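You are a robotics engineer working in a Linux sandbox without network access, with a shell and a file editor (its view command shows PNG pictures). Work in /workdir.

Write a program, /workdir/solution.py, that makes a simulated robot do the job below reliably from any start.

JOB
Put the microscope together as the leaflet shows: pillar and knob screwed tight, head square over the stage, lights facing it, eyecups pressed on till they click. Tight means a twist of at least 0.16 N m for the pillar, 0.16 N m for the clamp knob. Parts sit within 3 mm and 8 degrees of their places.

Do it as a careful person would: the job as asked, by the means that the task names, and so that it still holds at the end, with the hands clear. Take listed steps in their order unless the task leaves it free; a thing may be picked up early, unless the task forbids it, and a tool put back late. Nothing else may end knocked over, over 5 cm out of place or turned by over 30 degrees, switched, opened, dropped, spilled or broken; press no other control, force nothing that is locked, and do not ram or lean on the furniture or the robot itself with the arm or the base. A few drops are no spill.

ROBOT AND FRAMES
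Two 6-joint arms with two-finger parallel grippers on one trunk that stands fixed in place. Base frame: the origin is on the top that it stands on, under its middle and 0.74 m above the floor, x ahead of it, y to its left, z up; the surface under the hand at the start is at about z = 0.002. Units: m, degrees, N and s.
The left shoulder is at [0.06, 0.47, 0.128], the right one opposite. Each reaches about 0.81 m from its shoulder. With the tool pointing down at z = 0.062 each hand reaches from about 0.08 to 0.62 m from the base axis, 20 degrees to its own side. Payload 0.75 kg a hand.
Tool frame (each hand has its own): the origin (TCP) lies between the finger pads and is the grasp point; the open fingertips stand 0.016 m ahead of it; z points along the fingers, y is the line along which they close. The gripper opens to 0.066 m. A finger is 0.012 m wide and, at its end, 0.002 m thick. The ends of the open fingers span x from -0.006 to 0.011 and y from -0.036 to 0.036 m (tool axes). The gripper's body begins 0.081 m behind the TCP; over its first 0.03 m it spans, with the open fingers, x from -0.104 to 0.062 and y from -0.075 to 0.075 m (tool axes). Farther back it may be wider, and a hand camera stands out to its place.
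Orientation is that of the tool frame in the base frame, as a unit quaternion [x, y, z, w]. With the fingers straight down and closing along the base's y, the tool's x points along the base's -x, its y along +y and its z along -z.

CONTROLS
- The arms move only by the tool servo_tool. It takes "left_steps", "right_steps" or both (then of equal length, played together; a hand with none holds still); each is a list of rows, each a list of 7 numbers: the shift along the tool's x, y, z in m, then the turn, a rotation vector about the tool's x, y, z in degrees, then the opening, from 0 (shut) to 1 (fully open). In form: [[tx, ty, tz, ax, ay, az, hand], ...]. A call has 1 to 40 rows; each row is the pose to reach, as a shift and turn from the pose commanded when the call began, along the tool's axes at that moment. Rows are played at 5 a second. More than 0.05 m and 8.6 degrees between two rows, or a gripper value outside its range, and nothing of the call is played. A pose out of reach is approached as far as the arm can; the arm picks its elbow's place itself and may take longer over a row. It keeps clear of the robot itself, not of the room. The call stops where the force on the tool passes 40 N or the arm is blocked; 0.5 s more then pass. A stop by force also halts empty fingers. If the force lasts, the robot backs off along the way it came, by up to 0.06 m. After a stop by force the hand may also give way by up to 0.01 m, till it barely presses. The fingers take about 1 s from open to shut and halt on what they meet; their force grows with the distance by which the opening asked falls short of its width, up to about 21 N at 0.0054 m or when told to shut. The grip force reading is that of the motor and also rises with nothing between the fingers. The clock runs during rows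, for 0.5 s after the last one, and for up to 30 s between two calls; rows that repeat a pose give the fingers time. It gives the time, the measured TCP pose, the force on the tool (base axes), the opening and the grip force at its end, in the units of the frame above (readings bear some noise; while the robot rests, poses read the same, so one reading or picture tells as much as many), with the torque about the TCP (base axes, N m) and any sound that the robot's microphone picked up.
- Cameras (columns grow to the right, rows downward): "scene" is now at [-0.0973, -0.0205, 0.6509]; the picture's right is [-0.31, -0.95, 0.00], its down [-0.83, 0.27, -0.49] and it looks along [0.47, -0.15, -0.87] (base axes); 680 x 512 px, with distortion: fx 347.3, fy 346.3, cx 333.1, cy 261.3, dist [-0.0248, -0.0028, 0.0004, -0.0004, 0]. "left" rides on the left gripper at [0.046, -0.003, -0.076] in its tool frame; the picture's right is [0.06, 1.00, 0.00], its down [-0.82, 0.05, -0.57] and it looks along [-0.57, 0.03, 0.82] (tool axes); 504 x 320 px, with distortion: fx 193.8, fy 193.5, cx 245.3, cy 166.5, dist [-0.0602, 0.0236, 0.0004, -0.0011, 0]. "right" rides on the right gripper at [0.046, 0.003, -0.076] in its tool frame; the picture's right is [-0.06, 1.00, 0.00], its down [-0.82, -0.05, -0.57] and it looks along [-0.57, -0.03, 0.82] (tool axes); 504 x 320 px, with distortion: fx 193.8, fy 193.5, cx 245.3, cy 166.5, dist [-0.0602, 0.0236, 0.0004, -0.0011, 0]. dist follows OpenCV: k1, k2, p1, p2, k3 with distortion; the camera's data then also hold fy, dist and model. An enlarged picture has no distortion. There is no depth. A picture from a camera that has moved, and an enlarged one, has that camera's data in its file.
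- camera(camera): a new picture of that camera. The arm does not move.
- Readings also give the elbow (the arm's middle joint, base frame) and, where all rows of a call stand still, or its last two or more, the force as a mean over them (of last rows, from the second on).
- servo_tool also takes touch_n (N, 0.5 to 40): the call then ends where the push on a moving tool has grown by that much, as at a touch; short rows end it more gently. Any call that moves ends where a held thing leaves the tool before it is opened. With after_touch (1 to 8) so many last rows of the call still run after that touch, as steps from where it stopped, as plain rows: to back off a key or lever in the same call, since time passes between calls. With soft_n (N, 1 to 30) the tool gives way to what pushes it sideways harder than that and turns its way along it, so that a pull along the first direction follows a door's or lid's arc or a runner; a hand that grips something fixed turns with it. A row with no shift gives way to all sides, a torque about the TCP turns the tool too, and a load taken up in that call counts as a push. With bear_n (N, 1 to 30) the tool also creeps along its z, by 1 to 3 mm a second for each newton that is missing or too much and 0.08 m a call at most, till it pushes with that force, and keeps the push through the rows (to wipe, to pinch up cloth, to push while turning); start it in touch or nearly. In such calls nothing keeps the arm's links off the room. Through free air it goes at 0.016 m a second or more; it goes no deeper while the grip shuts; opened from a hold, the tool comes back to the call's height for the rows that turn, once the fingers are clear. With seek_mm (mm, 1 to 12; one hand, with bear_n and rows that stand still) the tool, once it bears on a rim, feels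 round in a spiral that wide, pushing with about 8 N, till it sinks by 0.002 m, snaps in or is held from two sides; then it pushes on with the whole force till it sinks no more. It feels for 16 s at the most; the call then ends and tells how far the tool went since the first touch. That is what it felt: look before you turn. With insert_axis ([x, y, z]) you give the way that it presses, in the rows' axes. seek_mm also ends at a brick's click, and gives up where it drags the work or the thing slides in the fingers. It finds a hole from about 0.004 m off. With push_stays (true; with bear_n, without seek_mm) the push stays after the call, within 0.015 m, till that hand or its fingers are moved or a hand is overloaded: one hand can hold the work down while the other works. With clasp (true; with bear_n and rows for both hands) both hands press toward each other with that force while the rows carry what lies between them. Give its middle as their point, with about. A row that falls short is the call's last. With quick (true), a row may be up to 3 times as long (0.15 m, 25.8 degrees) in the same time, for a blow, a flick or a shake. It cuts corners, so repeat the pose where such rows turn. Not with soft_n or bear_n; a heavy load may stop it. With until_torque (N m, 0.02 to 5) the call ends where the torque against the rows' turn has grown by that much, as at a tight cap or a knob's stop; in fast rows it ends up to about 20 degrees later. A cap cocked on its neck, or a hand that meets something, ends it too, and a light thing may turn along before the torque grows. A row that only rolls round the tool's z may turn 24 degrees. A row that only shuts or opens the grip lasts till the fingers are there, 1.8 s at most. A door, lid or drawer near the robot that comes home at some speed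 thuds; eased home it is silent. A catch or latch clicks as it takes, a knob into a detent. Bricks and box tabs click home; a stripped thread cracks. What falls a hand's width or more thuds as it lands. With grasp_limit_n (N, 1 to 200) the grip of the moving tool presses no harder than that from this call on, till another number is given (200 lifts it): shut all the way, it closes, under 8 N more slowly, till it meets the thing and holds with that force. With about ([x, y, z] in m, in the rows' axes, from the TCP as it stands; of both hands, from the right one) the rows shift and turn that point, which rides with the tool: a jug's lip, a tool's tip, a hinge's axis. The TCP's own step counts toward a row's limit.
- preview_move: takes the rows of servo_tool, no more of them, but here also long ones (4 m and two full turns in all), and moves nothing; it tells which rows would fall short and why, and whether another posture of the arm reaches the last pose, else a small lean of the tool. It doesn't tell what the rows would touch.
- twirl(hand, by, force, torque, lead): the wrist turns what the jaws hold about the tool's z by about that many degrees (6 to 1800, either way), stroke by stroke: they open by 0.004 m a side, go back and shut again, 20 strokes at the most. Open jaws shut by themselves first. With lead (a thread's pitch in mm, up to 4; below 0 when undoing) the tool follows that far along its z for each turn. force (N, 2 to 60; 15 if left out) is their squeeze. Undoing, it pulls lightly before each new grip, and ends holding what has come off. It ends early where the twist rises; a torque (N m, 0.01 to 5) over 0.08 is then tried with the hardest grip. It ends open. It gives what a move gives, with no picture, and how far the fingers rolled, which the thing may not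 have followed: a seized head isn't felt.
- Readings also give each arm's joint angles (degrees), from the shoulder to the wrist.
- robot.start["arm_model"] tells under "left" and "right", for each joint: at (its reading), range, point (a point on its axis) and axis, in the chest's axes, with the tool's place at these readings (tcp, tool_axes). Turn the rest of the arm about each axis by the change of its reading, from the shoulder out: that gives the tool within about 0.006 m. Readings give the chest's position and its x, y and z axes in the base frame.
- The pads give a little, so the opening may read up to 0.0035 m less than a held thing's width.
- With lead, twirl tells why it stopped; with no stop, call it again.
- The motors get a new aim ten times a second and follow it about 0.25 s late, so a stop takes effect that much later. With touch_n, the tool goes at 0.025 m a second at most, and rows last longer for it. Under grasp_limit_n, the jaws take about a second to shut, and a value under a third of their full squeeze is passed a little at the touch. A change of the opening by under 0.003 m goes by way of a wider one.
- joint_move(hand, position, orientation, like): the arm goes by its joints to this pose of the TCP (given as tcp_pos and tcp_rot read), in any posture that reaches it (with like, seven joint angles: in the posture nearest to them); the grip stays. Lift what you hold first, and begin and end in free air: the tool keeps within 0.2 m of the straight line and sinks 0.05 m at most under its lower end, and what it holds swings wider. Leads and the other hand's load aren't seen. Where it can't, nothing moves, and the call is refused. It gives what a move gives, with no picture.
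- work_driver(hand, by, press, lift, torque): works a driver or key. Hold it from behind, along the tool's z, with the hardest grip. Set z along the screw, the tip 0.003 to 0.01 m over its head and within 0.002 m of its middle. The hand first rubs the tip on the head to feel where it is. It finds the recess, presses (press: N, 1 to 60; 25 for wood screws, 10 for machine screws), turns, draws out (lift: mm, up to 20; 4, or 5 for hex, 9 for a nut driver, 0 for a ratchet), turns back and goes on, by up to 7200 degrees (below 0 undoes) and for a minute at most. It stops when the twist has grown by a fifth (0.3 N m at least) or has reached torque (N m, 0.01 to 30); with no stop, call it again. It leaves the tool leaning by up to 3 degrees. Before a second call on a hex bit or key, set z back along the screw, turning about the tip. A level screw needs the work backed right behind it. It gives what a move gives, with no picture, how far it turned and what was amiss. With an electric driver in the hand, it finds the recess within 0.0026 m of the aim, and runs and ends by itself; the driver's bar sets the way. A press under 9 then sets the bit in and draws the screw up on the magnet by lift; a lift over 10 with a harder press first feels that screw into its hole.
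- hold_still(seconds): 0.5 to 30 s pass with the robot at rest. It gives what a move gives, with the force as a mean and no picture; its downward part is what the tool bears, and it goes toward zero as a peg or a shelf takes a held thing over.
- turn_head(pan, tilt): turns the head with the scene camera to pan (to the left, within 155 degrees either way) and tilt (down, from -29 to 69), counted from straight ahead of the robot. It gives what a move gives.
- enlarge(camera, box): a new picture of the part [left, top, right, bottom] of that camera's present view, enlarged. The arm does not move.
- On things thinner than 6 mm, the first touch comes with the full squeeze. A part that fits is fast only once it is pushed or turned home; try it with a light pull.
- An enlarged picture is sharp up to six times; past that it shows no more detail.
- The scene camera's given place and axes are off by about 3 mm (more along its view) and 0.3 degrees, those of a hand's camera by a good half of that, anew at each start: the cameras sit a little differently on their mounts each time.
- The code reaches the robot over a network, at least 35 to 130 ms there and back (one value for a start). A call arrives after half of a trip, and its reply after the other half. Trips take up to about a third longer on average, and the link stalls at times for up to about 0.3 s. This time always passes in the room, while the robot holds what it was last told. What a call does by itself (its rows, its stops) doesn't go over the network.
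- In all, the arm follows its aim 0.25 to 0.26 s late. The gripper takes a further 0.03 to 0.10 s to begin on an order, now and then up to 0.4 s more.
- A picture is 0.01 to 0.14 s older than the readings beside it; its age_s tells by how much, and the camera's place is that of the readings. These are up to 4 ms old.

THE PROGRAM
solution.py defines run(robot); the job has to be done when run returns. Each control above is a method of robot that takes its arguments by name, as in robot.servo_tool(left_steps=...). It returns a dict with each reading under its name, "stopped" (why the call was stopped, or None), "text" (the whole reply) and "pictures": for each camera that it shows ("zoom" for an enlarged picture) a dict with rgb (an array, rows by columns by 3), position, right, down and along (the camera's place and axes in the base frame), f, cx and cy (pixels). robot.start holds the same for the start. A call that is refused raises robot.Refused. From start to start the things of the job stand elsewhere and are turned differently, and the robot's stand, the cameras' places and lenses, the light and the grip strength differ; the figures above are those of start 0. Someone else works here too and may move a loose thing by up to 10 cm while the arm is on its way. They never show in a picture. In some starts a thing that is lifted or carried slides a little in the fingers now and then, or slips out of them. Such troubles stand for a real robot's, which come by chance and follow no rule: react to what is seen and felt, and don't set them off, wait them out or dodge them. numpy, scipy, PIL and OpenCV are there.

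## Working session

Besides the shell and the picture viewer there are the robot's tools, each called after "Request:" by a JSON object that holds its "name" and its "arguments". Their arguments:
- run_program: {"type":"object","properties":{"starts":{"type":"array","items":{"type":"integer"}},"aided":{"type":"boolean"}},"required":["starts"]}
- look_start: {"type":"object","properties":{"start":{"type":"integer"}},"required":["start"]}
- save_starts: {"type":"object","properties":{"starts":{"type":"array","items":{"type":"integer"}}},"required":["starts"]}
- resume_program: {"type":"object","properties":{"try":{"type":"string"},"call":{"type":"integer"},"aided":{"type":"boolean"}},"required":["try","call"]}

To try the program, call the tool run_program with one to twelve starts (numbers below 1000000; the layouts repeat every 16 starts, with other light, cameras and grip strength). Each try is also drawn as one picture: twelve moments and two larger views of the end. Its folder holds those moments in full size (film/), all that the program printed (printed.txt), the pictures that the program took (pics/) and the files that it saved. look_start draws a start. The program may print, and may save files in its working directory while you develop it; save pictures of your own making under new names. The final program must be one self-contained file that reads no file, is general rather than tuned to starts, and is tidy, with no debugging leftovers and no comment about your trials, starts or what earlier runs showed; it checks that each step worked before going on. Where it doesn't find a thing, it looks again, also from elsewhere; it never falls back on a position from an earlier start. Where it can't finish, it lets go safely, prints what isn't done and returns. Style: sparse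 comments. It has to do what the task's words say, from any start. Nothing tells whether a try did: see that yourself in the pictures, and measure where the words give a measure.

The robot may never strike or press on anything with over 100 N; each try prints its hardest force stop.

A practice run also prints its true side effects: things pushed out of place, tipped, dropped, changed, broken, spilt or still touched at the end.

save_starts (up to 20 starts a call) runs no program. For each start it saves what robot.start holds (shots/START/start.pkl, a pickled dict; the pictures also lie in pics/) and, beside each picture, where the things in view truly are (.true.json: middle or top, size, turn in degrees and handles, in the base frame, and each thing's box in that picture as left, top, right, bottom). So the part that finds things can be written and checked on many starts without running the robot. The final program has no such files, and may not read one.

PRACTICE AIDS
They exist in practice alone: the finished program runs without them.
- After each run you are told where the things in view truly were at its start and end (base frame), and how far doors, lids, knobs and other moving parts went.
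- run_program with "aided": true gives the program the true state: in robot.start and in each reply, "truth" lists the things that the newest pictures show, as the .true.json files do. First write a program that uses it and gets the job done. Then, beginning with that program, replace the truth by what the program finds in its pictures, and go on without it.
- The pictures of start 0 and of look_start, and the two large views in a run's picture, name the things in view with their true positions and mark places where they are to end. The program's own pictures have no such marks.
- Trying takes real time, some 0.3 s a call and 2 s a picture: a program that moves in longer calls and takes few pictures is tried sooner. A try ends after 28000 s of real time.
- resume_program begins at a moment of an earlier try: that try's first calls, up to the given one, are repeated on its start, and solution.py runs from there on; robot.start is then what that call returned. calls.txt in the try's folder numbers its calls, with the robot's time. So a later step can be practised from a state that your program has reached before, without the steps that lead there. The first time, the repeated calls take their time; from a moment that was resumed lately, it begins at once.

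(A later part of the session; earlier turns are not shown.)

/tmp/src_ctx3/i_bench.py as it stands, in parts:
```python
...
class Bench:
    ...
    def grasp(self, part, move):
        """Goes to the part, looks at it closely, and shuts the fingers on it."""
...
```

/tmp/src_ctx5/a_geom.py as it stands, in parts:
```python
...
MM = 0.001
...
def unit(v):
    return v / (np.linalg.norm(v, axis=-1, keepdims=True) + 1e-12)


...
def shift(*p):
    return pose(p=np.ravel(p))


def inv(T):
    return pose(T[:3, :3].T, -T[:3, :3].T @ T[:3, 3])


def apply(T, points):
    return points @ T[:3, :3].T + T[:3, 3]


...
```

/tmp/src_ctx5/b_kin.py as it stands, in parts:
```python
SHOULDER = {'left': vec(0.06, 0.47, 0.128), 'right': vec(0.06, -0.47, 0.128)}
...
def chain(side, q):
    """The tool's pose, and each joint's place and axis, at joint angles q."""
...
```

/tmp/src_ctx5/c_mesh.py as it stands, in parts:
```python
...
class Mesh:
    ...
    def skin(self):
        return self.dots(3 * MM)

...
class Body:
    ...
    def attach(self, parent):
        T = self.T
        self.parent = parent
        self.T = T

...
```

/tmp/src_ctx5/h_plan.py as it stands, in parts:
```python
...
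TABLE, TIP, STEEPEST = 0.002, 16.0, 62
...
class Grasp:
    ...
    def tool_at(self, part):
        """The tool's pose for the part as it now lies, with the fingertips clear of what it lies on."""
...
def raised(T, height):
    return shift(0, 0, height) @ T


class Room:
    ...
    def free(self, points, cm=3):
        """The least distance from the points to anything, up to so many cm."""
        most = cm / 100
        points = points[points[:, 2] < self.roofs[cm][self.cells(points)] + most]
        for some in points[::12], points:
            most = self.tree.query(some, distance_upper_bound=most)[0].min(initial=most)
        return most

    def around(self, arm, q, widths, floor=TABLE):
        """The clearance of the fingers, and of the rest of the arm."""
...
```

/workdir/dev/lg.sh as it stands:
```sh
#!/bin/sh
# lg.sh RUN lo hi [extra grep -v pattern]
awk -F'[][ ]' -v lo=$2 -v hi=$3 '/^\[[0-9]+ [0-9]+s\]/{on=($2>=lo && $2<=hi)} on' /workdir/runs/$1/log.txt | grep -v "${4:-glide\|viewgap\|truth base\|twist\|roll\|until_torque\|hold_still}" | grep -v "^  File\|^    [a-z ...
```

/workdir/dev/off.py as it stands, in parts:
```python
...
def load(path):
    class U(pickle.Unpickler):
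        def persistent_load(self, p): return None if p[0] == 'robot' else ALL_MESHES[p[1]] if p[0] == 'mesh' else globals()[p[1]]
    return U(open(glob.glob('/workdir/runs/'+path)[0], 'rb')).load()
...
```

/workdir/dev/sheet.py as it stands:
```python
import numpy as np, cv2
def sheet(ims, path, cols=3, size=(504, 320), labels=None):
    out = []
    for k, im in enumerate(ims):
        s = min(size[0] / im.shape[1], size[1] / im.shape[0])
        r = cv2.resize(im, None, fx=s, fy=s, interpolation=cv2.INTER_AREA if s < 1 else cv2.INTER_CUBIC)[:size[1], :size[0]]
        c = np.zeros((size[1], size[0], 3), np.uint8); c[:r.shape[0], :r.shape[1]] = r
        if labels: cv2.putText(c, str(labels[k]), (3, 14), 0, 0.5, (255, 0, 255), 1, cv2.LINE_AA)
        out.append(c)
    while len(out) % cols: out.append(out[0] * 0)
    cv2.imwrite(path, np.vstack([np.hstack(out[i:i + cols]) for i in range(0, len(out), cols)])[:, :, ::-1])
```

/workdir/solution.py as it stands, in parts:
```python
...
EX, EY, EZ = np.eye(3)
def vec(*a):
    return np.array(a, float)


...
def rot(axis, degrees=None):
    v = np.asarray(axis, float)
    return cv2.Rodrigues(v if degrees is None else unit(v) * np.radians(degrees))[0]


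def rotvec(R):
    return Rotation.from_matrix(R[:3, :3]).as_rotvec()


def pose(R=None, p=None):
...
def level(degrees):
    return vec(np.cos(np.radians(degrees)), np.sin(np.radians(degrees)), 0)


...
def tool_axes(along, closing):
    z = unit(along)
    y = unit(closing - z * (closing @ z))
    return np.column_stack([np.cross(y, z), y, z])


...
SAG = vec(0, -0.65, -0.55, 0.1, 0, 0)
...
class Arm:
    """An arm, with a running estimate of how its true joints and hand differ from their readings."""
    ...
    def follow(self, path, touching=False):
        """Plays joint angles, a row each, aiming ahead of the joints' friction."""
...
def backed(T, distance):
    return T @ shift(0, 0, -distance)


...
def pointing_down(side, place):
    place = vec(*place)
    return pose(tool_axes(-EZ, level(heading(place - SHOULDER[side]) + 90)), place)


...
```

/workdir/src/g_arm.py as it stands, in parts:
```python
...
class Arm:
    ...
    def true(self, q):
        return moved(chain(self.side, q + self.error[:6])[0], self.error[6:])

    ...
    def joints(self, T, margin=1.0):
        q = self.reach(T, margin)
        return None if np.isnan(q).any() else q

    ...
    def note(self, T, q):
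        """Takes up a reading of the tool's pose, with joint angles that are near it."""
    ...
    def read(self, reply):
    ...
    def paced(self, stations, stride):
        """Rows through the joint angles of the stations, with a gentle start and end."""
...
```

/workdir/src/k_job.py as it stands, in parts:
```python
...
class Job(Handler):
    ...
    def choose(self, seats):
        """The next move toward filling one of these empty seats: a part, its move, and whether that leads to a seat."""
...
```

```bash
cd /workdir; W=260 dev/lg.sh 025_start3 55 345 "viewgap\|truth base\|hold_still"
```

```text
[55 84s]       truth plate est-true [-3.9 -1.3 -2.7] true [0.31, -0.174, 0.025] yaw -136.0 (est -2.1) tilt 0 (est 0.5) [0.021, 0.029]
[55 84s] fasten ('plate', array([ 0.8, -0.1, -2.4]), array([0.5, 0. ]), []) 
[55 84s] ==== STEP light
[59 89s]   look r hand [-1.  -0.6  0.9] [0.  0.2 0.1] | light q=0.93 [ 0.7 -0.8 -1.6] [0.1 0.3 0.1]
[60 89s]       truth light est-true [-4.3 -1.5 -0.7] true [0.219, -0.364, 0.008] yaw 165.0 (est 163.2) tilt 74 (est 73.5) [-0.018, 0.034]
[60 89s] inspect None 
[60 89s] plan light at [ 214.7 -365.5    7.3] cost 6.80 direct False right lean -52.5 depth 7.0 open 32 q [ 53.9 -18.3 156.5 -33.9  38.7 -77.1] -> [ 75.1  22.5 102.   13.2  68.5  43.7] end [  89.4 -117.2    7. ] cpu 17
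[66 114s]   look r hand [ 3.1 -0.7 -0.6] [-0.4 -0.1 -0. ] | light q=0.95 [ 0.2 -0.2 -0.5] [-0.2  0.  -0.1]
[67 116s]       glide [  4.4  -3.8 -22.4] [-0.3  0.4 -0.7] -> [0.4 2.4 1.7] [ 0.3 -0.1  0.2] F [-0.7  1.6  2.3]
[69 116s]   look r hand [ 0.3 -1.6 -0.4] [-0.3  0.  -0.1] | light q=0.94 [ 0.1 -0.1 -0.2] [ 0.1  0.1 -0. ]
[70 118s]       glide [0.2 3.8 1.9] [ 0.6 -0.1  0.3] -> [-1.2 -1.8 -2.1] [-0.5  0.3  0.1] F [ 0.2  0.2 -3.4]
[71 119s]       glide [  2.8  -3.2 -13.3] [-0.5  0.3  0.1] -> [0.9 1.  0.7] [ 0.5 -0.2 -0. ] F [-1.2  1.7  2.4]
[72 120s]       glide [ 1.3  0.8 -0.2] [ 0.5 -0.2 -0. ] -> [ 1.4  0.9 -0.1] [ 0.5 -0.2 -0. ] F [-1.   0.9  3. ]
[73 121s]       glide [ 1.4  0.9 -0.1] [ 0.5 -0.2 -0. ] -> [1.5 1.1 0. ] [ 0.5 -0.2 -0. ] F [-0.1  0.7  2.1]
[74 122s]       glide [1.5 1.1 0. ] [ 0.5 -0.2 -0. ] -> [1.4 1.2 0.2] [ 0.5 -0.2 -0. ] F [-1.2  1.1  1.6]
[75 123s]       glide [1.4 1.2 0.2] [ 0.5 -0.2 -0. ] -> [0.2 1.4 1.3] [ 0.2 -0.4  0.5] F [ 0.   1.9 -1.2]
[76 123s]       glide [ 1.8  0.8 -3.4] [ 0.2 -0.4  0.5] -> [ 1.8  0.8 -3.4] [ 0.2 -0.4  0.5] F [ 0.4  1.4 -0.3]
[77 125s] pick light width 14.2 of 15.6 
[78 126s]       glide [ 0.  0. 30.] [0. 0. 0.] -> [-0.2 -1.5 -7.2] [-0.9  0.1  0.3] F [-0.6 -1.3 -3. ]
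[82 136s]       glide [ 1.7 -1.1  0.6] [-0.1  0.1 -0.2] -> [-2.1  1.   0.5] [ 0.2 -0.2  0.2] F [ 0.2  1.  -0.3]
[83 136s]       glide [-2.1  1.   0.5] [ 0.2 -0.2  0.2] -> [-0.7  0.6  0.7] [0.2 0.1 0.3] F [ 2.1  2.8 -1.1]
[86 136s]   look r hand [-0.2 -1.4 -0.3] [-0.3  0.1  0.1] | light q=0.91 [ 0.2  0.6 -0.6] [0.4 0.4 1.8]
[86 136s]   before lower: in hand [18.   0.6 26.3] [-52.8  -1.2]
[87 136s]       truth light est-true [-4.4 -0.4 -0.3] true [0.125, -0.102, 0.031] yaw 8.0 (est 25.6) tilt 72 (est 72.6) [0.004, 0.058]
[88 140s]       glide [ -0.4   1.7 -14.5] [1.5 0.1 1.8] -> [ 0.3 -0.4 -0.1] [ 0.1  0.2 -0.1] F [0.5 2.4 1.2]
[89 141s]       glide [ 0.3 -0.4 -8.1] [ 0.1  0.2 -0.1] -> [ 0.5 -0.8 -0.1] [-0.1  0.  -0.4] F [-0.1 -0.1  2.2]
[90 143s]     > servo_tool {'bear_n': 2} F [0.2, 0.99, 4.29] Tq [-0.05, 0.0, -0.02] w 0.0142 | 
[90 143s] lower -2.2 
[93 147s]       glide [11.6  6.1 37.8] [0. 0. 0.] -> [-1.6  0.6  2.2] [ 0.4 -0.1  0.3] F [-0.2 -0.4 -4. ]
[96 147s]   look r hand [-0.3  0.5  1.3] [ 0.1 -0.1 -0.5] | light q=0.95 [ 0.3 -1.3  0.6] [-0.4 -0.5 -1.4]
[97 147s]       truth light est-true [-3.8 -1.2  0.8] true [0.124, -0.1, 0.007] yaw 29.0 (est 29.3) tilt 72 (est 71.8) [-0.019, 0.034]
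[97 147s] set_down None cpu 3
[97 147s] ==== STEP light
[97 147s] plan light at [ 120.2 -101.2    7.8] cost 1.96 direct True left lean -37.5 depth 7.0 open 32 q [-73.7  47.4  62.4 -36.8  67.1 -88. ] -> [-61.2  42.   67.1 -28.7  41.4  48.1] end [ 308.5 -120.4   23.9] 
[101 156s] calibrate left [-0.1  0.   0.4 -0.4  0.9 -0.1] [-0.3  0.3 -0.2] eye [ 43.3  -1.9 -74.6] 
[105 162s]       glide [ 2.  -1.7  1.5] [-0.3 -0.   0.5] -> [-1.7  0.8  0.5] [ 0.1  0.  -0.3] F [-2.6  6.9 -0.1]
[107 162s]   look l hand [3.6 0.8 4.7] [-0.2  0.1 -0.3] | light q=0.92 [ 0.1 -0.3 -0.3] [-0.5 -0.6  0.4]
[108 165s]       glide [-20.5  -8.1 -29.3] [ 0.5 -0.4  0.6] -> [ 1.1 -0.5  1.8] [ 0.  -0.3  0.2] F [ 0.8 -1.1  1.9]
[110 165s]   look l hand [ 0.5  0.5 -0.1] [0. 0. 0.] | light q=0.93 [-0.   0.   0.1] [-0.  -0.1 -0. ]
[111 167s]       glide [-5.3 -4.3 -7.9] [ 0.  -0.4  0.1] -> [-0.9  0.1 -0.1] [-0.   0.3  0. ] F [-1.3  8.2  0.7]
[112 168s]       glide [-1.4 -0.1 -0.9] [-0.   0.3  0. ] -> [ 0.3 -0.7  2. ] [-0.2 -0.1 -0.3] F [ 0.9 -1.9  1.5]
[113 168s]       glide [ 0.3 -0.7  2. ] [-0.2 -0.1 -0.3] -> [ 0.8 -0.2 -1.1] [-0.1 -0.1  0.3] F [-3.   6.9  0.9]
[114 170s]       glide [-1.6 -1.6 -5.3] [-0.1 -0.1  0.3] -> [-0.3  0.4 -0.2] [0.  0.1 0. ] F [0.4 1.1 1.3]
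[115 171s] pick light width 14.3 of 15.6 
[116 173s]       glide [ 0.  0. 30.] [0. 0. 0.] -> [-0.1 -1.7  8.3] [-0.9  0.  -0.2] F [-0.7  0.2 -2.9]
[119 180s]       glide [ 0.  -1.9  2.8] [-0.5 -0.3  0.1] -> [ 1.3  1.3 -0.8] [0.2 0.3 0.1] F [ 1.1 -0.5 -3.4]
[122 180s]   look l hand [ 1.2  1.5 -3.8] [-0.3  0.8  0. ] | light q=0.89 [0.4 0.3 0.4] [0.  0.5 0.3] | base q=0.90 [-0.3 -0.1  0. ] [ 0.   0.  -0.1]
[123 183s]       glide [-0.2  0.  -8.4] [-0.1 -0.2  0.1] -> [-0.3  0.6 -3. ] [ 0.5 -0.1 -0.2] F [ 2.3 -5.4  0.7]
[126 183s]   look l hand [-0.5  1.2 -0.2] [0.  0.  0.1] | light q=0.88 [-0.1  0.   0.1] [ 0.1 -0.1  0.1] | base q=0.89 [-0.   0.1  0. ] [0.  0.  0.1]
[126 183s]   before lower: in hand [14.7  0.3 27.2] [-38.1  -0.2]
[127 183s]       truth light est-true [-3.1 -1.6 -1. ] true [0.311, -0.127, 0.077] yaw -92.0 (est -92.3) tilt 0 (est 0.6) [0.042, 0.112]
[128 186s]       glide [ 0.1 -0.4 -5.8] [ 0.6 -0.1 -0. ] -> [-0.4  0.8 -7.2] [0.5 0.  0.3] F [-3.5  7.  -0.4]
[129 187s]       glide [-0.4  0.8 -8.2] [0.5 0.  0.3] -> [ 0.5 -0.  -0.5] [-0.   0.4 -0.3] F [0.8 1.1 1.6]
[130 188s]       glide [ 0.5 -0.  -8.5] [-0.   0.4 -0.3] -> [-0.5  0.5 -2.5] [0.4 0.3 0.3] F [ 0.8 -0.9  3.1]
[131 190s]     > servo_tool {'bear_n': 5} F [-0.18, -0.44, 3.63] Tq [0.24, 0.09, -0.02] w 0.0143 | 
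[132 192s]     > servo_tool {'bear_n': 5} F [-0.3, 1.03, 8.02] Tq [0.19, 0.08, -0.02] w 0.0143 | 
[132 192s] lower -0.7 
[135 196s]       glide [ 0.9 30.  37.8] [0. 0. 0.] -> [-1.8 -1.4  7.3] [-0.6 -0.5 -0.2] F [ 4.  -7.6 -1.1]
[138 196s]   look l hand [-1.   1.2  0.4] [0.2 0.1 0. ] | light q=0.93 [-1.7 -0.5  0.2] [-0.   0.5  0.3] | base q=0.87 [-0.   0.1  0. ] [-0.  0.  0.]
[139 196s]       truth light est-true [-3.7 -1.9 -1.4] true [0.312, -0.127, 0.057] yaw -92.0 (est -92.3) tilt 0 (est 0.2) [0.022, 0.092]
[139 196s] fasten ('light', array([-0. ,  0.4, -0.5]), array([0.2, 0.1]), []) 
[139 196s] ==== STEP light
[144 206s]   look r hand [-0.2  1.3 -0.8] [-0.1  0.1  0.2] | light q=0.93 [ 1.3  0.1 -2.6] [1.5 4.2 0.9]
[145 206s]       truth light est-true [-4.  -1.2 -1. ] true [0.429, -0.028, 0.009] yaw 99.0 (est 94.1) tilt 72 (est 71.5) [-0.017, 0.036]
[145 206s] inspect None 
[145 206s] plan light at [425.  -29.2   8. ] cost inf direct True none 
[145 206s] aside light at [425.  -29.2   8. ] none 
[145 206s] aside light at [425.  -29.2   8. ] right lean 90 depth 2.5 open 22 q [ 46.3  42.7  63.6  15.1  61.6 125.7] -> [  7.7  -0.3 132.9   0.5  63.6   9.5] end [ 315.1 -439.3    7. ] cpu 4
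[150 225s]       glide [-1.7 -3.1 -4.3] [-0.8  0.8 -0.3] -> [0.3 1.5 2.3] [ 0.5 -0.2  0.2] F [-3.4 -2.1  1.5]
[152 225s]   look r hand [0.8 0.4 0.5] [ 0.1 -0.3 -0.2] | light q=0.75 [-0.3 -0.1  0.4] [-0.9  1.2 -0.4]
[153 228s]       glide [ -1.5   8.5 -19.1] [-0.3 -0.  -0.4] -> [-1.5 -0.5 -3.4] [-0.3  0.  -0.2] F [-5.5 -6.7 -0.5]
[155 228s]   look r hand [ 1.2 -0.1 -0.3] [ 0.2 -0.2  0.1] | light q=0.77 [ 0.3  0.1 -0.3] [ 0.5 -0.5  0.2]
[156 230s]       glide [-2.6 -0.7 -3.1] [-0.1  0.3  0.1] -> [ 0.9 -1.2  2. ] [0.  0.1 0.1] F [4.8 5.  0.4]
[157 231s]       glide [ 0.3  2.5 -9.4] [0.  0.1 0.1] -> [-0.4  0.4  0.5] [0.2 0.  0.1] F [-5.4 -5.9  0.1]
[158 232s]       glide [-0.7  2.3 -5.2] [0.2 0.  0.1] -> [-0.2 -0.3 -1.3] [-0.2 -0.1  0. ] F [-2.8 -4.5  1.4]
[159 234s] pick light width 4.9 of 5.6 
[160 236s]       glide [ 0.  0. 30.] [0. 0. 0.] -> [1.7 0.2 5.6] [ 0.3 -0.7 -0.3] F [-1.   0.1 -2.7]
[166 242s]   look r hand [-1.8 -0.2 -0.5] [ 0.1  0.1 -0. ] | light q=0.89 [ 0.9 -0.   4. ] [ 0.8  4.  -0.5]
[167 245s]       glide [  3.7   0.3 -10.5] [ 0.3 -4.6 -0.9] -> [-0.9 -0.  -0.9] [-0.2  0.1  0.7] F [ 4.4  1.  -1. ]
[170 245s]   look r hand [ 0.3  0.4 -0.5] [ 0.1  0.1 -0.1] | light q=0.87 [0.  0.  0.2] [ 0.7  0.3 -0. ]
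[170 245s]   before lower: in hand [-45.3  -0.   18.3] [86.  -0.4]
[171 245s]       truth light est-true [-3.9 -1.5 -1.3] true [0.285, -0.438, 0.021] yaw -174.0 (est 177.2) tilt 72 (est 71.6) [-0.006, 0.048]
[172 247s]       glide [-1.3 -0.7 -3.4] [ 0.3 -0.4  0.5] -> [0.2 0.2 0.2] [ 0.1  0.3 -0.1] F [ 2.6  0.7 -1.2]
[173 249s]       glide [ 0.2  0.2 -7.8] [ 0.1  0.3 -0.1] -> [0.2 0.4 0.7] [ 0.1  0.1 -0. ] F [ 1.5 -0.3  4. ]
[174 250s]     > servo_tool {'bear_n': 2} F [1.03, 0.19, 4.15] Tq [-0.01, 0.02, -0.03] w 0.0049 | 
[174 250s] lower -1.8 
[177 254s]       glide [ 9.9 -1.4 38.7] [0. 0. 0.] -> [-0.9  0.4 -1. ] [0.1 0.1 0.2] F [-0.7  0.9 -3.7]
[180 254s]   look r hand [ 0.4  0.  -0.2] [0.1 0.1 0.1] | light q=0.94 [-1.3 -0.1 -0.4] [-1.6  0.1  0.2]
[181 254s]       truth light est-true [-4.6 -1.6 -1.8] true [0.283, -0.439, 0.009] yaw -179.0 (est -177.9) tilt 72 (est 71.8) [-0.017, 0.036]
[181 254s] set_down None cpu 3
[181 254s] ==== STEP light
[181 254s] plan light at [ 278.4 -440.6    7.2] cost 6.35 direct False right lean 67.5 depth 7.0 open 32 q [  9.3 -10.  145.   -2.5  39.2  13.1] -> [  8.7 -10.  144.4   3.6  41.4 -50.3] end [ 297.7 -409.6    7. ] cpu 11
[186 268s]   look r hand [ 0.1  0.  -0.9] [ 0.  -0.   0.1] | light q=0.94 [ 0.1 -0.  -0. ] [0.  0.1 0. ]
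[187 271s]       glide [  1.9  -0.5 -23.5] [-0.3  0.  -0.2] -> [ 1.1 -0.1  1.6] [-0.1 -0.1 -0.1] F [ 0.8 -0.8  2.5]
[189 271s]   look r hand [ 0.4  0.2 -0.4] [0.1 0.1 0.1] | light q=0.89 [ 0.1 -0.2 -0.2] [ 0.1 -0.1 -0.1]
[190 273s]       glide [  1.6  -0.3 -10.2] [-0.2 -0.3 -0.3] -> [-0.6  0.3  0.3] [-0.  -0.1 -0. ] F [ 0.8 -0.3  2.3]
[191 275s]       glide [-0.2  0.4 -5.7] [-0.  -0.1 -0. ] -> [-0.3  0.   0.5] [ 0.  -0.1  0. ] F [ 0.5 -0.1  2.7]
[192 276s] pick light width 14.5 of 15.6 
[193 278s]       glide [ 0.  0. 30.] [0. 0. 0.] -> [ 0.3 -0.1 -0.4] [-0.   0.4 -0.2] F [-0.7 -0.8 -4. ]
[198 281s]   look r hand [ 0.2 -0.9 -0.4] [-0.1 -0.1  0.1] | light q=0.88 [ 0.4 -0.1 -0.8] [0.3 0.1 0.2]
[198 281s]   before lower: in hand [-20.9  -0.1  16.1] [67.4  0.3]
[199 281s]       truth light est-true [-4.4 -1.4 -1.1] true [0.284, -0.44, 0.032] yaw -117.0 (est -118.8) tilt 72 (est 71.8) [0.005, 0.059]
[200 284s]       glide [  0.4   1.4 -14.6] [ 0.3  0.  -0.1] -> [-0.4  0.3 -1.1] [0.  0.1 0. ] F [ 0.8 -0.4  2. ]
[201 286s]       glide [-0.4  0.3 -9.1] [0.  0.1 0. ] -> [-0.4 -0.3  0.2] [0.1 0.1 0.1] F [ 0.9 -0.2  1.8]
[202 287s]     > servo_tool {'bear_n': 2} F [1.0, -0.99, 5.46] Tq [0.04, -0.08, 0.02] w 0.0145 | 
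[202 287s] lower -1.5 
[205 291s]       glide [-1.7 -2.7 39.9] [0. 0. 0.] -> [ 0.4 -0.8 -3. ] [-0.   0.5 -0.2] F [-0.1  0.8 -3. ]
[208 291s]   look r hand [-0.4 -0.1 -0.6] [ 0.   0.  -0.1] | light q=0.95 [-1.8 -0.4 -0.5] [0.1 0.6 0.4]
[209 291s]       truth light est-true [-4.3 -1.9 -1.6] true [0.283, -0.438, 0.009] yaw -120.0 (est -120.3) tilt 72 (est 71.8) [-0.017, 0.036]
[209 291s] set_down None cpu 4
[209 291s] ==== STEP light
[209 291s] plan light at [ 278.7 -439.9    7.4] cost 4.14 direct True right lean 22.5 depth 2.5 open 32 q [ -34.    -1.4  157.7   65.5   53.3 -145.6] -> [ 34.8  -1.6 128.4  25.3  41.3 113.4] end [ 303.8 -228.5   23.9] cpu 7
[214 304s]   look r hand [-0.6  0.3 -1.1] [0.3 0.6 0. ] | light q=0.92 [-0.2  0.   0.2] [-0.1  0.1 -0.2]
[215 306s]       glide [ 13.5  22.1 -20.2] [ 0.2 -0.9 -0.3] -> [  9.4  16.9 -14.9] [-0.1 -0.5 -0.4] F [-0.3 -1.3  1.6]
[216 307s]       glide [  9.4  16.9 -14.9] [-0.1 -0.5 -0.4] -> [  8.9  16.5 -14. ] [-0.1 -0.6 -0.3] F [-0.7 -0.7  2.8]
[217 308s]       glide [  8.9  16.5 -14. ] [-0.1 -0.6 -0.3] -> [  9.   16.4 -13.9] [-0.1 -0.7 -0.4] F [-1.1 -0.1  2.4]
[218 309s]       glide [  9.   16.4 -13.9] [-0.1 -0.7 -0.4] -> [  9.1  16.3 -13.8] [-0.1 -0.7 -0.4] F [-2.  -2.1  1.7]
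[219 310s]       glide [  9.1  16.3 -13.8] [-0.1 -0.7 -0.4] -> [  9.2  16.2 -13.7] [-0.1 -0.6 -0.3] F [ 0.2 -1.1  2.7]
[220 310s]       glide [  9.2  16.2 -13.7] [-0.1 -0.6 -0.3] -> [  9.3  16.1 -13.7] [-0.2 -0.7 -0.3] F [ 0.4 -0.9  1.7]
[222 310s]   look r hand [ 0.4 -0.  -0.2] [-0.1 -0.1  0.1] | light q=0.91 [ 0.1 -0.1 -0.1] [-0.1 -0.  -0. ]
[223 313s]       glide [  9.   16.  -13.6] [-0.1 -0.6 -0.5] -> [  9.3  15.7 -13.6] [-0.2 -0.6 -0.4] F [ 0.1 -0.5  2.1]
[224 314s]       glide [  9.3  15.7 -13.6] [-0.2 -0.6 -0.4] -> [  9.4  15.6 -13.6] [-0.2 -0.6 -0.4] F [-0.6 -1.6  2.2]
[225 314s]       glide [  9.4  15.6 -13.6] [-0.2 -0.6 -0.4] -> [  9.5  15.6 -13.5] [-0.2 -0.6 -0.4] F [-0.5 -0.4  1.7]
[226 315s]       glide [  9.5  15.6 -13.5] [-0.2 -0.6 -0.4] -> [  9.5  15.5 -13.6] [-0.3 -0.6 -0.6] F [ 0.3 -0.5  1.8]
[227 316s]       glide [  9.5  15.5 -13.6] [-0.3 -0.6 -0.6] -> [  9.6  15.4 -13.6] [-0.3 -0.6 -0.6] F [-0.9 -0.1  1.6]
[228 317s]       glide [  9.6  15.4 -13.6] [-0.3 -0.6 -0.6] -> [  9.6  15.4 -13.5] [-0.3 -0.6 -0.6] F [-0.3 -0.9  0.9]
[229 318s]       glide [ 14.1  23.3 -21.3] [-0.3 -0.6 -0.6] -> [ 14.1  23.2 -21.3] [-0.3 -0.6 -0.6] F [-0.5 -0.3  2. ]
[230 319s]       glide [ 14.5  23.8 -22. ] [-0.3 -0.6 -0.6] -> [ 14.6  23.7 -21.9] [-0.3 -0.6 -0.6] F [-0.7 -0.9  1.9]
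[231 320s]       glide [ 14.6  23.7 -21.9] [-0.3 -0.6 -0.6] -> [ 14.6  23.7 -21.9] [-0.3 -0.6 -0.6] F [-1.2 -0.4  1.3]
[232 320s]       glide [ 14.6  23.7 -21.9] [-0.3 -0.6 -0.6] -> [ 14.7  23.5 -22. ] [-0.3 -0.6 -0.6] F [-1.5 -0.1  1.4]
[233 321s]       glide [ 14.7  23.5 -22. ] [-0.3 -0.6 -0.6] -> [ 14.7  23.5 -22. ] [-0.4 -0.8 -0.7] F [-0.9  0.4  2.1]
[234 322s]       glide [ 14.7  23.5 -22. ] [-0.4 -0.8 -0.7] -> [ 14.7  23.4 -21.9] [-0.4 -0.8 -0.7] F [-0.9 -1.1  1.6]
[235 323s]       glide [ 14.7  23.4 -21.9] [-0.4 -0.8 -0.7] -> [ 14.7  23.4 -21.9] [-0.4 -0.8 -0.7] F [-0.6  0.   1.6]
[236 324s]       glide [ 16.6  26.7 -25.1] [-0.4 -0.8 -0.7] -> [ 16.7  26.6 -25.1] [-0.4 -0.8 -0.7] F [-0.5 -0.2  1. ]
[237 326s] RECOVER Lost('the light was missed') 
[241 331s]       glide [-17.7 -33.7  33. ] [0. 0. 0.] -> [ 13.9  29.9 -25.3] [ 0.7 -0.5 -0.2] F [ 0.7  2.3 -3.3]
[253 337s] review missing [] cpu 18
[253 337s] ==== STEP light
[257 358s]   look r hand [-1.   0.4  0.8] [-0.1  0.  -0.1] | light q=0.93 [-0.8  0.3 -0.2] [3.8 6.8 0.5]
[258 358s]       truth light est-true [-4.3 -2.  -1.3] true [0.283, -0.438, 0.009] yaw -120.0 (est -119.4) tilt 72 (est 71.5) [-0.017, 0.036]
[258 358s] inspect None 
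[258 358s] plan light at [ 278.7 -440.     7.7] cost 5.57 direct True right lean 22.5 depth 2.5 open 32 q [ -33.7   -2.   158.    66.2   52.4 -145.7] -> [ 34.8  -1.7 128.5  25.2  40.8 113.7] end [ 303.8 -228.5   23.9] cpu 13
[263 376s]   look r hand [ 0.3 -0.9 -1.3] [-0.2 -0.  -0. ] | light q=0.92 [-0.2  0.2  0.2] [0.5 0.3 0.1]
[264 380s]       glide [ 11.5  23.6 -17.9] [ 0.7 -0.4  0.1] -> [  9.1  20.  -14.5] [ 0.9 -0.2  0.1] F [ 0.2 -0.6  2.2]
[265 381s]       glide [  9.1  20.  -14.5] [ 0.9 -0.2  0.1] -> [  9.4  19.4 -13.4] [ 0.7 -0.4 -0.2] F [-0.3 -1.3  2.7]
[266 382s]       glide [  9.4  19.4 -13.4] [ 0.7 -0.4 -0.2] -> [  9.5  19.3 -13.4] [ 0.7 -0.4 -0.2] F [ 0.2 -0.1  1.9]
[267 382s]       glide [  9.5  19.3 -13.4] [ 0.7 -0.4 -0.2] -> [  9.6  19.2 -13.3] [ 0.7 -0.4 -0.2] F [ 0.4 -0.7  2.5]
[268 383s]       glide [  9.6  19.2 -13.3] [ 0.7 -0.4 -0.2] -> [  9.7  19.1 -13.3] [ 0.6 -0.4 -0.2] F [1.  0.3 1.9]
[269 384s]       glide [  9.7  19.1 -13.3] [ 0.6 -0.4 -0.2] -> [  9.7  19.  -13.3] [ 0.6 -0.4 -0.2] F [ 0.3 -0.4  1.5]
[271 384s]   look r hand [-0.1  0.3 -0.2] [-0.1 -0.1 -0. ] | light q=0.91 [ 0.  -0.1 -0.1] [-0.1 -0.1  0. ]
[272 387s]       glide [  9.8  18.7 -13.1] [ 0.6 -0.3 -0.3] -> [ 10.2  18.7 -13.1] [ 0.4 -0.4 -0.2] F [ 0.3 -1.1  0.8]
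[273 388s]       glide [ 10.2  18.7 -13.1] [ 0.4 -0.4 -0.2] -> [ 10.2  18.7 -13. ] [ 0.4 -0.4 -0.2] F [-0.5  0.   1.5]
[274 389s]       glide [ 10.2  18.7 -13. ] [ 0.4 -0.4 -0.2] -> [ 10.3  18.6 -13. ] [ 0.4 -0.4 -0.2] F [-0.9 -1.   1.4]
[275 390s]       glide [ 10.3  18.6 -13. ] [ 0.4 -0.4 -0.2] -> [ 10.3  18.5 -13. ] [ 0.4 -0.4 -0.2] F [-0.3 -1.2  1.6]
[276 390s]       glide [ 10.3  18.5 -13. ] [ 0.4 -0.4 -0.2] -> [ 10.4  18.5 -13. ] [ 0.4 -0.4 -0.2] F [-0.6 -0.2  1.2]
[277 391s]       glide [ 10.4  18.5 -13. ] [ 0.4 -0.4 -0.2] -> [ 10.4  18.4 -13. ] [ 0.3 -0.4 -0.2] F [-0.4  0.9  1.4]
[278 392s]       glide [ 14.9  26.2 -20.9] [ 0.3 -0.4 -0.2] -> [ 14.9  26.1 -20.8] [ 0.3 -0.4 -0.2] F [-0.7  0.3  1.3]
[279 393s]       glide [ 15.3  26.8 -21.4] [ 0.3 -0.4 -0.2] -> [ 15.4  26.8 -21.4] [ 0.3 -0.4 -0.2] F [-0.1  0.6  1. ]
[280 394s]       glide [ 15.4  26.8 -21.4] [ 0.3 -0.4 -0.2] -> [ 15.4  26.7 -21.4] [ 0.3 -0.4 -0.2] F [ 0.2 -0.1  0.9]
[281 395s]       glide [ 15.4  26.7 -21.4] [ 0.3 -0.4 -0.2] -> [ 15.4  26.7 -21.4] [ 0.3 -0.4 -0.2] F [-0.8 -0.5  1. ]
[282 396s]       glide [ 15.4  26.7 -21.4] [ 0.3 -0.4 -0.2] -> [ 15.5  26.5 -21.4] [ 0.3 -0.4 -0.2] F [-0.2  0.3  2. ]
[283 396s]       glide [ 15.5  26.5 -21.4] [ 0.3 -0.4 -0.2] -> [ 15.5  26.5 -21.4] [ 0.3 -0.4 -0.2] F [0.4 0.  1.8]
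[284 397s]       glide [ 15.5  26.5 -21.4] [ 0.3 -0.4 -0.2] -> [ 15.5  26.4 -21.3] [ 0.3 -0.4 -0.2] F [0.1 0.3 0.6]
[285 398s]       glide [ 17.4  29.7 -24.6] [ 0.3 -0.4 -0.2] -> [ 17.5  29.7 -24.6] [ 0.3 -0.4 -0.4] F [-0.2  0.4  1.4]
[286 400s] RECOVER Lost('the light was missed') 
[290 404s] REFUSED servo_tool row 1 steps farther than a row can; nothing moved
[290 404s] RECOVER Refused('row 1 steps farther than a row can; nothing moved') 
             ~~~~~~~~~~~~~~~~~~~~~^^^^^
           ~~~~~~~~~~~~^^
[294 408s]       glide [-18.7 -32.7  33.5] [0. 0. 0.] -> [-18.7 -32.8  33.5] [-0.1 -0.1 -0.1] F [ 0.7 -2.8 -0.2]
[306 413s] review missing [] 
[306 413s] ==== STEP light
[306 413s] plan light at [ 278.6 -439.9    7.7] cost 6.28 direct False right lean 60.0 depth 7.0 open 32 q [  3.4 -12.4 148.1  13.5  37.2 -63.3] -> [  -3.8  -13.5  148.7   14.5   45.  -100.6] end [ 259.9 -424.9    7. ] cpu 21
[311 441s]   look r hand [-0.  -0.5 -0.4] [-0.1 -0.2  0.2] | light q=0.91 [ 0.1 -0.1 -0.1] [ 0.1 -0.   0. ]
[312 444s]       glide [  1.9   4.8 -20.8] [ 0.2 -0.2  0. ] -> [-0.5  1.  -0.6] [-0.1  0.3 -0.3] F [ 0.7 -1.2  2.5]
[314 444s]   look r hand [-0.2 -0.2 -0.6] [-0.2 -0.  -0. ] | light q=0.91 [ 0.1 -0.1 -0.1] [-0.1  0.  -0.1]
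[315 448s]       glide [  1.    3.3 -11.9] [-0.   0.4 -0.4] -> [ 0.6 -0.   0.3] [ 0.2 -0.   0.2] F [ 0.5 -0.2  2.9]
[316 449s]       glide [ 1.2  1.  -5.6] [ 0.2 -0.   0.2] -> [ 0.2 -0.7  0.2] [-0.  -0.1  0.1] F [1.2 0.2 2.4]
[317 451s] pick light width 14.4 of 15.6 cpu 4
[318 452s]       glide [ 0.  0. 30.] [0. 0. 0.] -> [-0.9 -0.1 -0.1] [-0.   0.2  0.1] F [-1.2 -0.8 -2.8]
[323 454s]   look r hand [ 0.6 -0.8 -1. ] [-0.2 -0.   0.1] | light q=0.79 [-0.5  0.3 -0.5] [ 0.5 -2.3 -1.7]
[324 458s]       glide [ -1.2   0.4 -10.3] [-2.3  0.8 -1.5] -> [0.4 0.5 0.2] [ 0.3  0.2 -0. ] F [ 0.8 -1.4  1.3]
[327 458s]   look r hand [ 0.1 -0.6 -0.6] [-0.2  0.1  0.1] | light q=0.83 [-0.1  0.1 -0.1] [ 0.8 -0.3 -0.3]
[327 458s]   before lower: in hand [-20.2   0.4  19.1] [62.8 -1.2]
[328 458s]       truth light est-true [-3.3 -2.1 -2.5] true [0.263, -0.459, 0.021] yaw -71.0 (est -87.1) tilt 71 (est 71.9) [-0.007, 0.049]
[329 461s]       glide [ 0.6  1.1 -2.2] [ 0.1  0.9 -0.3] -> [-0.7 -1.5  0.1] [-0.3 -0.2 -0.1] F [-3.4  0.7 -1.2]
[330 463s]       glide [-0.7 -1.5 -7.9] [-0.3 -0.2 -0.1] -> [-0.1  1.4 -0.6] [ 0.1  0.1 -0.2] F [1.4 0.3 2. ]
[331 464s]     > servo_tool {'bear_n': 2} F [0.4, 0.49, 3.35] Tq [0.07, 0.15, 0.01] w 0.0145 | 
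[332 466s]     > servo_tool {'bear_n': 2} F [0.69, 0.18, 4.7] Tq [0.03, -0.05, 0.03] w 0.0145 | 
[332 466s] lower -2.6 
[335 470s]       glide [ 1.1 -6.1 39.5] [0. 0. 0.] -> [ 0.6  2.4 -3. ] [0.3 0.5 0.6] F [-0.5 -0.7 -2.5]
[338 470s]   look r hand [-0.4 -1.3 -0. ] [-0.1  0.1 -0.1] | light q=0.94 [-0.4 -1.8  0.2] [-0.4 -0.4  0.1]
[339 470s]       truth light est-true [-3.8 -2.  -1.8] true [0.264, -0.461, 0.009] yaw -90.0 (est -88.9) tilt 72 (est 71.6) [-0.017, 0.036]
[339 470s] set_down None cpu 6
[339 470s] ==== STEP light
[339 470s] plan light at [ 260.2 -463.     7.2] cost 4.04 direct True right lean 22.5 depth 2.5 open 32 q [ -34.7    7.   143.7   40.    66.9 -149.7] -> [ 34.9  -2.  128.6  24.9  41.1 114.3] end [ 303.8 -228.5   23.9] cpu 12
[344 487s]   look r hand [ 0.3  0.8 -0.5] [ 0.2 -0.2  0.1] | light q=0.90 [-0.  -0.1  0. ] [0.1 0.3 0.1]
[345 491s]       glide [ -1.1  23.7 -19.7] [ 0.3 -0.1 -0.2] -> [ 0.1 -0.6  0.3] [ 0.   0.1 -0.2] F [-0.3 -1.2  2.7]
```

```bash
cd /workdir/runs/025_start3; ls pics | wc -l; ls pics | sed 's/^[0-9]*_//' | sort | uniq -c; awk '{print $4}' calls.txt | sort | uniq -c; ls -l --time-style=full-iso step_* | awk '{print $7,$9}' | sort; cat /workdir/dev/off.py /workdir/dev/t_plan.py /workdir/dev/sub.py
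```

```text
796
     11 left.json
     11 left.png
     89 right.json
     89 right.png
     78 scene.json
     78 scene.png
    220 zoom.json
    220 zoom.png
    175 camera
    220 enlarge
      7 hold_still
    516 servo_tool
      1 turn_head
01:01:32.204295354 step_plate_16.pkl
01:02:55.580295354 step_light_55.pkl
01:04:53.212295354 step_light_97.pkl
01:06:18.068295354 step_light_139.pkl
01:08:06.012295354 step_light_181.pkl
01:09:19.296295354 step_light_209.pkl
01:10:48.776295354 step_light_253.pkl
01:12:35.456295354 step_light_306.pkl
01:14:19.256295354 step_light_339.pkl
01:16:23.680295354 step_pillar_389.pkl
01:19:33.636295354 step_bracket_472.pkl
01:20:58.152295354 step_knob_514.pkl
01:21:53.216295354 step_knob_547.pkl
01:25:44.196295354 step_head_632.pkl
01:27:41.780295354 step_eyepiece_677.pkl
01:28:52.368295354 step_eyepiece_714.pkl
01:30:08.040295354 step_eyecup_748.pkl
01:31:57.832295354 step_eyecup_796.pkl
01:33:22.348295354 step_eyecup_832.pkl
01:34:48.520295354 step_eyecup_869.pkl
import os; os.environ['OMP_NUM_THREADS']=os.environ['OPENBLAS_NUM_THREADS']='1'
exec(open('/workdir/dev/lib.py').read())
class Fake:
    def __init__(s,n): s.start=pickle.load(open(f'/workdir/shots/{n}/start.pkl','rb'))
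def offline(n):
    b=Job(Fake(n)); L=pickle.load(open(f'/workdir/dev/layout{n}.pkl','rb'))
    
    for k,T in L['parts']:
        p=next(p for p in b.missing if p.kind==k); p.T=T; b.missing.remove(p); b.parts.append(p)
    b.walls=L['walls']; b.spots=L['spots']; b.scene=Body(None,L['cam'])
    for arm in b.arms.values():
        T=pointing_down(arm.side,PARK[arm.side]); arm.note(T,arm.joints(T))
    def inspect(p):
        t=cKDTree(np.vstack([apply(o.T,o.mesh.skin) for o in b.parts if o.kind=='rack']))
        while lowest(p)<0 or (t.query(apply(p.T,p.mesh.skin))[0]<0.0012).sum()>6: p.T=shift(unit(b.scene.T[:3,3]-p.middle)*0.0005)@p.T
        b.inspected.append(p)
    b.inspect=inspect
    return b
ALL_MESHES = dict(MESHES, palm=PALM, f0=FINGERS[0], f1=FINGERS[1], link=LINK)
def load(path):
    class U(pickle.Unpickler):
        def persistent_load(self, p): return None if p[0] == 'robot' else ALL_MESHES[p[1]] if p[0] == 'mesh' else globals()[p[1]]
    return U(open(glob.glob('/workdir/runs/'+path)[0], 'rb')).load()
def S(x,y,z,yaw=0): return pose(rot(EZ,yaw),vec(x,y,z)*MM)
exec(open('/workdir/dev/off.py').read())
for n in eval(sys.argv[1]):
    b=offline(n); out=[]; t0=time.time()
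    for k in range(19):
        b.take_stock()
        for s in b.seats: s.fast=bool(s.part)
        op=[seats for seats in b.steps if not all(s.fast for s in seats)]
        if not op: break
        t1=time.time(); seats=[s for s in op[0] if not s.part]
        try: p,m,d=b.choose(seats)
        except Trouble as e: out.append(f'FAIL {e} {time.time()-t1:.0f}s'); break
        if not d or m.cost>2.5: out.append(f"{p.kind}({p.middle[0]:.2f},{p.middle[1]:.2f}) {m.cost:.1f}{m.arm.side[0]}{m.grasp.lean:.0f}"+(f'[z{m.grasp.point[2]:.0f} o{(m.grasp.opening-m.grasp.width)*1000:.0f}]' if p.kind=='light' else '')+('' if d else f'>({m.end[0,3]:.2f},{m.end[1,3]:.2f})')+f' {time.time()-t1:.0f}s;')
        p.T=raised(m.end,-2*MM*d); b.latest=p
        if p.kind=='light' and not d and p.T[2,2]>.9: p.T=raised(p.T,-2*MM); out[-1]+='PERCH'
        elif p.kind=='light' and not d:
            u=p.T[2,:3]
            if u[0]>-0.9:
                T=p.T@pose(rot(EZ,heading(u)-90*np.sign(u[1]))); p.T=resting('light',vec(-.07,np.sign(u[1]),.02),0,p.middle,TABLE); p.T=turned(p.T,EZ,heading(T[:3,2])-heading(p.T[:3,2]),p.middle)
    print(n,f'{k} moves {time.time()-t0:.0f}s',' '.join(out),flush=True)
def sub(path, *pairs):
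    path='/workdir/'+path
    s=open(path).read()
    for a,b in zip(pairs[::2],pairs[1::2]):
        if isinstance(a,tuple): a=s[s.index(a[0]):s.index(a[1],s.index(a[0]))] if a[1] else s[s.index(a[0]):]
        assert a in s,(path,a)
        s=s.replace(a,b)
    open(path,'w').write(s)
```

```bash
cd /workdir; cat dev/lib.py | head -12; cat > /tmp/t1.py <<'E'
exec(open('/workdir/dev/off.py').read())
np.set_printoptions(precision=1,suppress=True,linewidth=200)
b=load('025_start3/step_eyecup_748*')
seats=[s for s in b.steps[-1] if not s.part]
part,move,d=b.choose(seats)
arm=move.arm; part.T=move.start
T=move.grasp.tool_at(part); arm.note(chain('right',arm.joints(T))[0],arm.joints(T)); part.attach(arm.hand); arm.held=part; arm.opening=0; arm.width=0.0353
T=raised(T,0.028); arm.note(chain('right',arm.joints(T))[0],arm.joints(T))
room=b.room(part); load_=apply(part.local,part.mesh.skin[::3])
G=raised(move.end,0.0064+0.02-0.002)@inv(part.local)
print(arm.q,arm.joints(G))
def above(P, height):
        Q = raised(P, max(height - P[2, 3], 0))
        inward = unit((SHOULDER[arm.side] - P[:3, 3]) * (1, 1, 0))
        for pull in np.arange(0, 0.2, 0.02):
            q = arm.joints(shift(inward * pull) @ Q)
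            if q is not None and q[2] > 22 or pull == 0 and height <= P[2, 3]:
                return q
def clearance(q):
        a = room.around(arm, q, (max(arm.opening, arm.width),))
        P = arm.true(q)
        points = apply(P, np.vstack([load_, [0, arm.width / 2, TIP * MM]]))
        return np.array([*a, room.free(points), points[:, 2].min() - TABLE])*1000
print(clearance(arm.q),clearance(arm.joints(G)))
for h in np.arange(0.07,0.45,0.035):
    st=[arm.q,above(arm.T,h),above(G,h),arm.joints(G)]
    if any(q is None for q in st): print(h,'none'); continue
    c=[(clearance(q).min(),k,clearance(q),arm.true(q)[:3,3]*1000) for k,q in enumerate(arm.paced(st,0.02))]
    print(round(h,2),min(c,key=lambda c:c[0]))
print(b.walls[:,0].min(), b.walls[::60][:200:20]*1000)
E
python /tmp/t1.py
```

```text
import sys, pickle, json, glob, os, time
sys.path.insert(0, '/workdir/dev')
from sheet import sheet
for f in sorted(glob.glob('/workdir/src/*.py')):
    exec(compile(open(f).read(),f,'exec'))
np.set_printoptions(precision=2, suppress=True, linewidth=170)
def draw(view, bodies, others=(), crop=None, k=2, gamma=0.7):
    im = (np.clip(view.rgb * 0.85, 0, 1) ** gamma * 255).astype(np.uint8)
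    im = cv2.resize(im, None, fx=k, fy=k, interpolation=cv2.INTER_CUBIC)
    for b in bodies:
        o = Outline(view, b, list(bodies) + list(others), spacing=4, most=1500)
        o.search(3)
[30.  34.1 73.9  6.4 70.  96.4] [ 52.6  15.4  61.1   0.9 107.7  32.2]
[20.  11.9 30.  27. ] [ 20.   26.   20.  247.6]
0.07 (np.float64(-0.9078724798647947), 3, array([ 1.5, -0.9, 25.3, 79.9]), array([ 462.2, -182.4,  104. ]))
0.11 (np.float64(0.4259199760543919), 9, array([  0.4,  26. ,   0.5, 160.4]), array([ 407.8, -158.6,  184.8]))
0.14 (np.float64(0.3348982110760701), 9, array([  0.6,  26. ,   0.3, 161.3]), array([ 429.5, -169.8,  185.7]))
0.18 (np.float64(2.064447213614495), 11, array([  7.7,  26. ,   2.1, 185.2]), array([ 427. , -170.5,  209.6]))
0.21 (np.float64(10.965317762102964), 2, array([20., 11., 30., 76.]), array([ 493.7, -197.7,  100. ]))
0.25 (np.float64(10.734075782364927), 2, array([20. , 10.7, 30. , 74.9]), array([ 497.1, -195.3,   98.9]))
0.28 (np.float64(10.860153194918542), 2, array([20. , 10.9, 30. , 74.2]), array([ 495. , -196.5,   98.2]))
0.32 (np.float64(10.763561630408065), 2, array([20. , 10.8, 30. , 75.6]), array([ 495. , -196.4,   99.6]))
0.35 (np.float64(11.552533665718856), 2, array([20. , 11.6, 30. , 75.5]), array([ 490.1, -199.6,   99.6]))
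0.39 (np.float64(12.016845345066265), 0, array([20. , 12. , 30. , 36.8]), array([ 486.9, -202.2,   60.8]))
0.42000000000000004 none
0.5372727272727273 [[ 723.6   -3.6    0. ]
 [ 542.7  -94.5    0. ]
 [ 541.8 -185.5    0. ]
 [ 540.  -276.4    0. ]
 [ 538.2 -367.3    0. ]
 [ 607.3 -458.2    0. ]
 [ 701.8 -620.     0. ]
 [ 701.8 -420.     0. ]
 [ 701.8 -220.     0. ]
 [ 701.8  -20.     0. ]]
```

```bash
cd /workdir; cp solution.py /tmp/solution_025.py; cat > dev/x.py <<'E'

def run(robot):
    import pickle
    arm = Arm(robot, 'right')
    out = open('out.txt', 'w')
    goal = vec(-34, -1.4, 157.7, 65.5, 53.3, -145.6)
    G = chain('right', goal)[0]
    arm.follow(arm.paced([arm.q, arm.near(raised(backed(G, 0.05), 0.1)), arm.near(backed(G, 0.05))], 0.04))
    def rows(*poses):
        o = inv(chain('right', arm.aim + SAG)[0])
        return [[float(v) for v in np.r_[(o @ P)[:3, 3], np.degrees(rotvec(o @ P)), 1]] for P in poses]
    r = robot.preview_move(right_steps=rows(backed(G, 0.03), backed(G, 0.02), backed(G, 0.01), G))
    print('PREVIEW', list(r), r['text'], file=out)
    for k in range(2):
        r = robot.servo_tool(right_steps=[[0, 0, 0.01 * i, 0, 0, 0, 1] for i in (1, 2, 3, 4)])
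        print('SERVO', r['stopped'], list(r), r['text'], file=out)
    r = robot.servo_tool(right_steps=[[0, 0, -0.01 * i, 0, 0, 0, 1] for i in (1, 2, 3, 4)])
    print('BACK', r['stopped'], r['text'], file=out)
    arm.read(r); arm.aim = arm.q
    H = pointing_down('right', (0.3, -0.42, 0.2))
    arm.follow(arm.paced([arm.q, arm.near(raised(arm.T, 0.1)), arm.near(H)], 0.04))
    rng = np.random.default_rng(0); data = []
    while len(data) < 260:
        near = len(data) < 200
        p = vec(rng.uniform(0.1, 0.36), rng.uniform(-0.56, -0.2) if near else rng.uniform(-0.2, 0.12), rng.uniform(0.015, 0.06))
        z = rot(level(rng.uniform(0, 360)), rng.uniform(0, 62)) @ -EZ
        T = pose(tool_axes(z, level(rng.uniform(0, 360))), p)
        q = arm.joints(T, 6)
        if q is None or q[4] < 20 or (near and q[2] < 138): continue
        mids = [chain('right', arm.q + (q - arm.q) * s)[0] for s in np.linspace(0, 1, 8)[1:]]
        try: t = robot.preview_move(right_steps=rows(*mids))['text']
        except robot.Refused as e: t = 'REFUSED ' + str(e)
        data.append((q, t))
    pickle.dump(data, open('prev.pkl', 'wb'))
E
cat dev/build.sh; dev/build.sh dev/x.py; tail -3 solution.py
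```

```text
#!/bin/sh
cd /workdir && cat src/*.py "$@" > solution.py && python -m py_compile solution.py
        except robot.Refused as e: t = 'REFUSED ' + str(e)
        data.append((q, t))
    pickle.dump(data, open('prev.pkl', 'wb'))
```

Request:
{"name": "run_program", "arguments": {"starts": [3], "aided": true}}

```text
start 3: the program ran to its end; ended at 42 s after 266 calls; force stops 0; side effects: none; picture: runs/026_start3/film.png
truly, at the start (base frame, m): microscope base middle [0.345, -0.174, 0.019], turned -92.0 degrees; gooseneck light middle [0.219, -0.364, 0.008], turned 165.0 degrees; gooseneck light middle [0.429, -0.028, 0.009], turned 99.0 degrees; stage plate middle [0.181, 0.063, 0.005], turned -176.0 degrees; focus bracket middle [0.429, -0.439, 0.025], turned -22.0 degrees; microscope head middle [0.314, -0.31, 0.054], turned -1.0 degrees; eyepiece middle [0.468, -0.317, 0.022], turned 40.0 degrees; eyepiece middle [0.404, -0.308, 0.022], turned -171.0 degrees; pillar middle [0.191, -0.194, 0.074], turned 172.0 degrees; clamp knob middle [0.501, -0.057, 0.014], turned 179.0 degrees; eyecup middle [0.49, -0.199, 0.012], turned -54.0 degrees; eyecup middle [0.433, 0.04, 0.012], turned 5.0 degrees; peg rack middle [0.335, -0.045, 0.013], turned -90.0 degrees; earphone jack middle [0.308, 0.175, 0.016], turned -90.0 degrees; phone camera middle [0.354, 0.175, 0.016], turned -90.0 degrees; sim card middle [0.26, 0.187, 0.013], turned -90.0 degrees
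truly, at the end (base frame, m): microscope base middle [0.345, -0.174, 0.019], turned -92.0 degrees; gooseneck light middle [0.219, -0.364, 0.008], turned 165.0 degrees; gooseneck light middle [0.429, -0.028, 0.009], turned 99.0 degrees; stage plate middle [0.181, 0.063, 0.005], turned -176.0 degrees; focus bracket middle [0.429, -0.439, 0.025], turned -22.0 degrees; microscope head middle [0.314, -0.31, 0.054], turned -1.0 degrees; eyepiece middle [0.468, -0.317, 0.022], turned 40.0 degrees; eyepiece middle [0.404, -0.308, 0.022], turned -171.0 degrees; pillar middle [0.191, -0.194, 0.074], turned 172.0 degrees; clamp knob middle [0.501, -0.057, 0.014], turned 179.0 degrees; eyecup middle [0.49, -0.199, 0.012], turned -54.0 degrees; eyecup middle [0.433, 0.04, 0.012], turned 5.0 degrees; peg rack middle [0.335, -0.045, 0.013], turned -90.0 degrees; earphone jack middle [0.308, 0.175, 0.016], turned -90.0 degrees; phone camera middle [0.354, 0.175, 0.016], turned -90.0 degrees; sim card middle [0.26, 0.187, 0.013], turned -90.0 degrees
```

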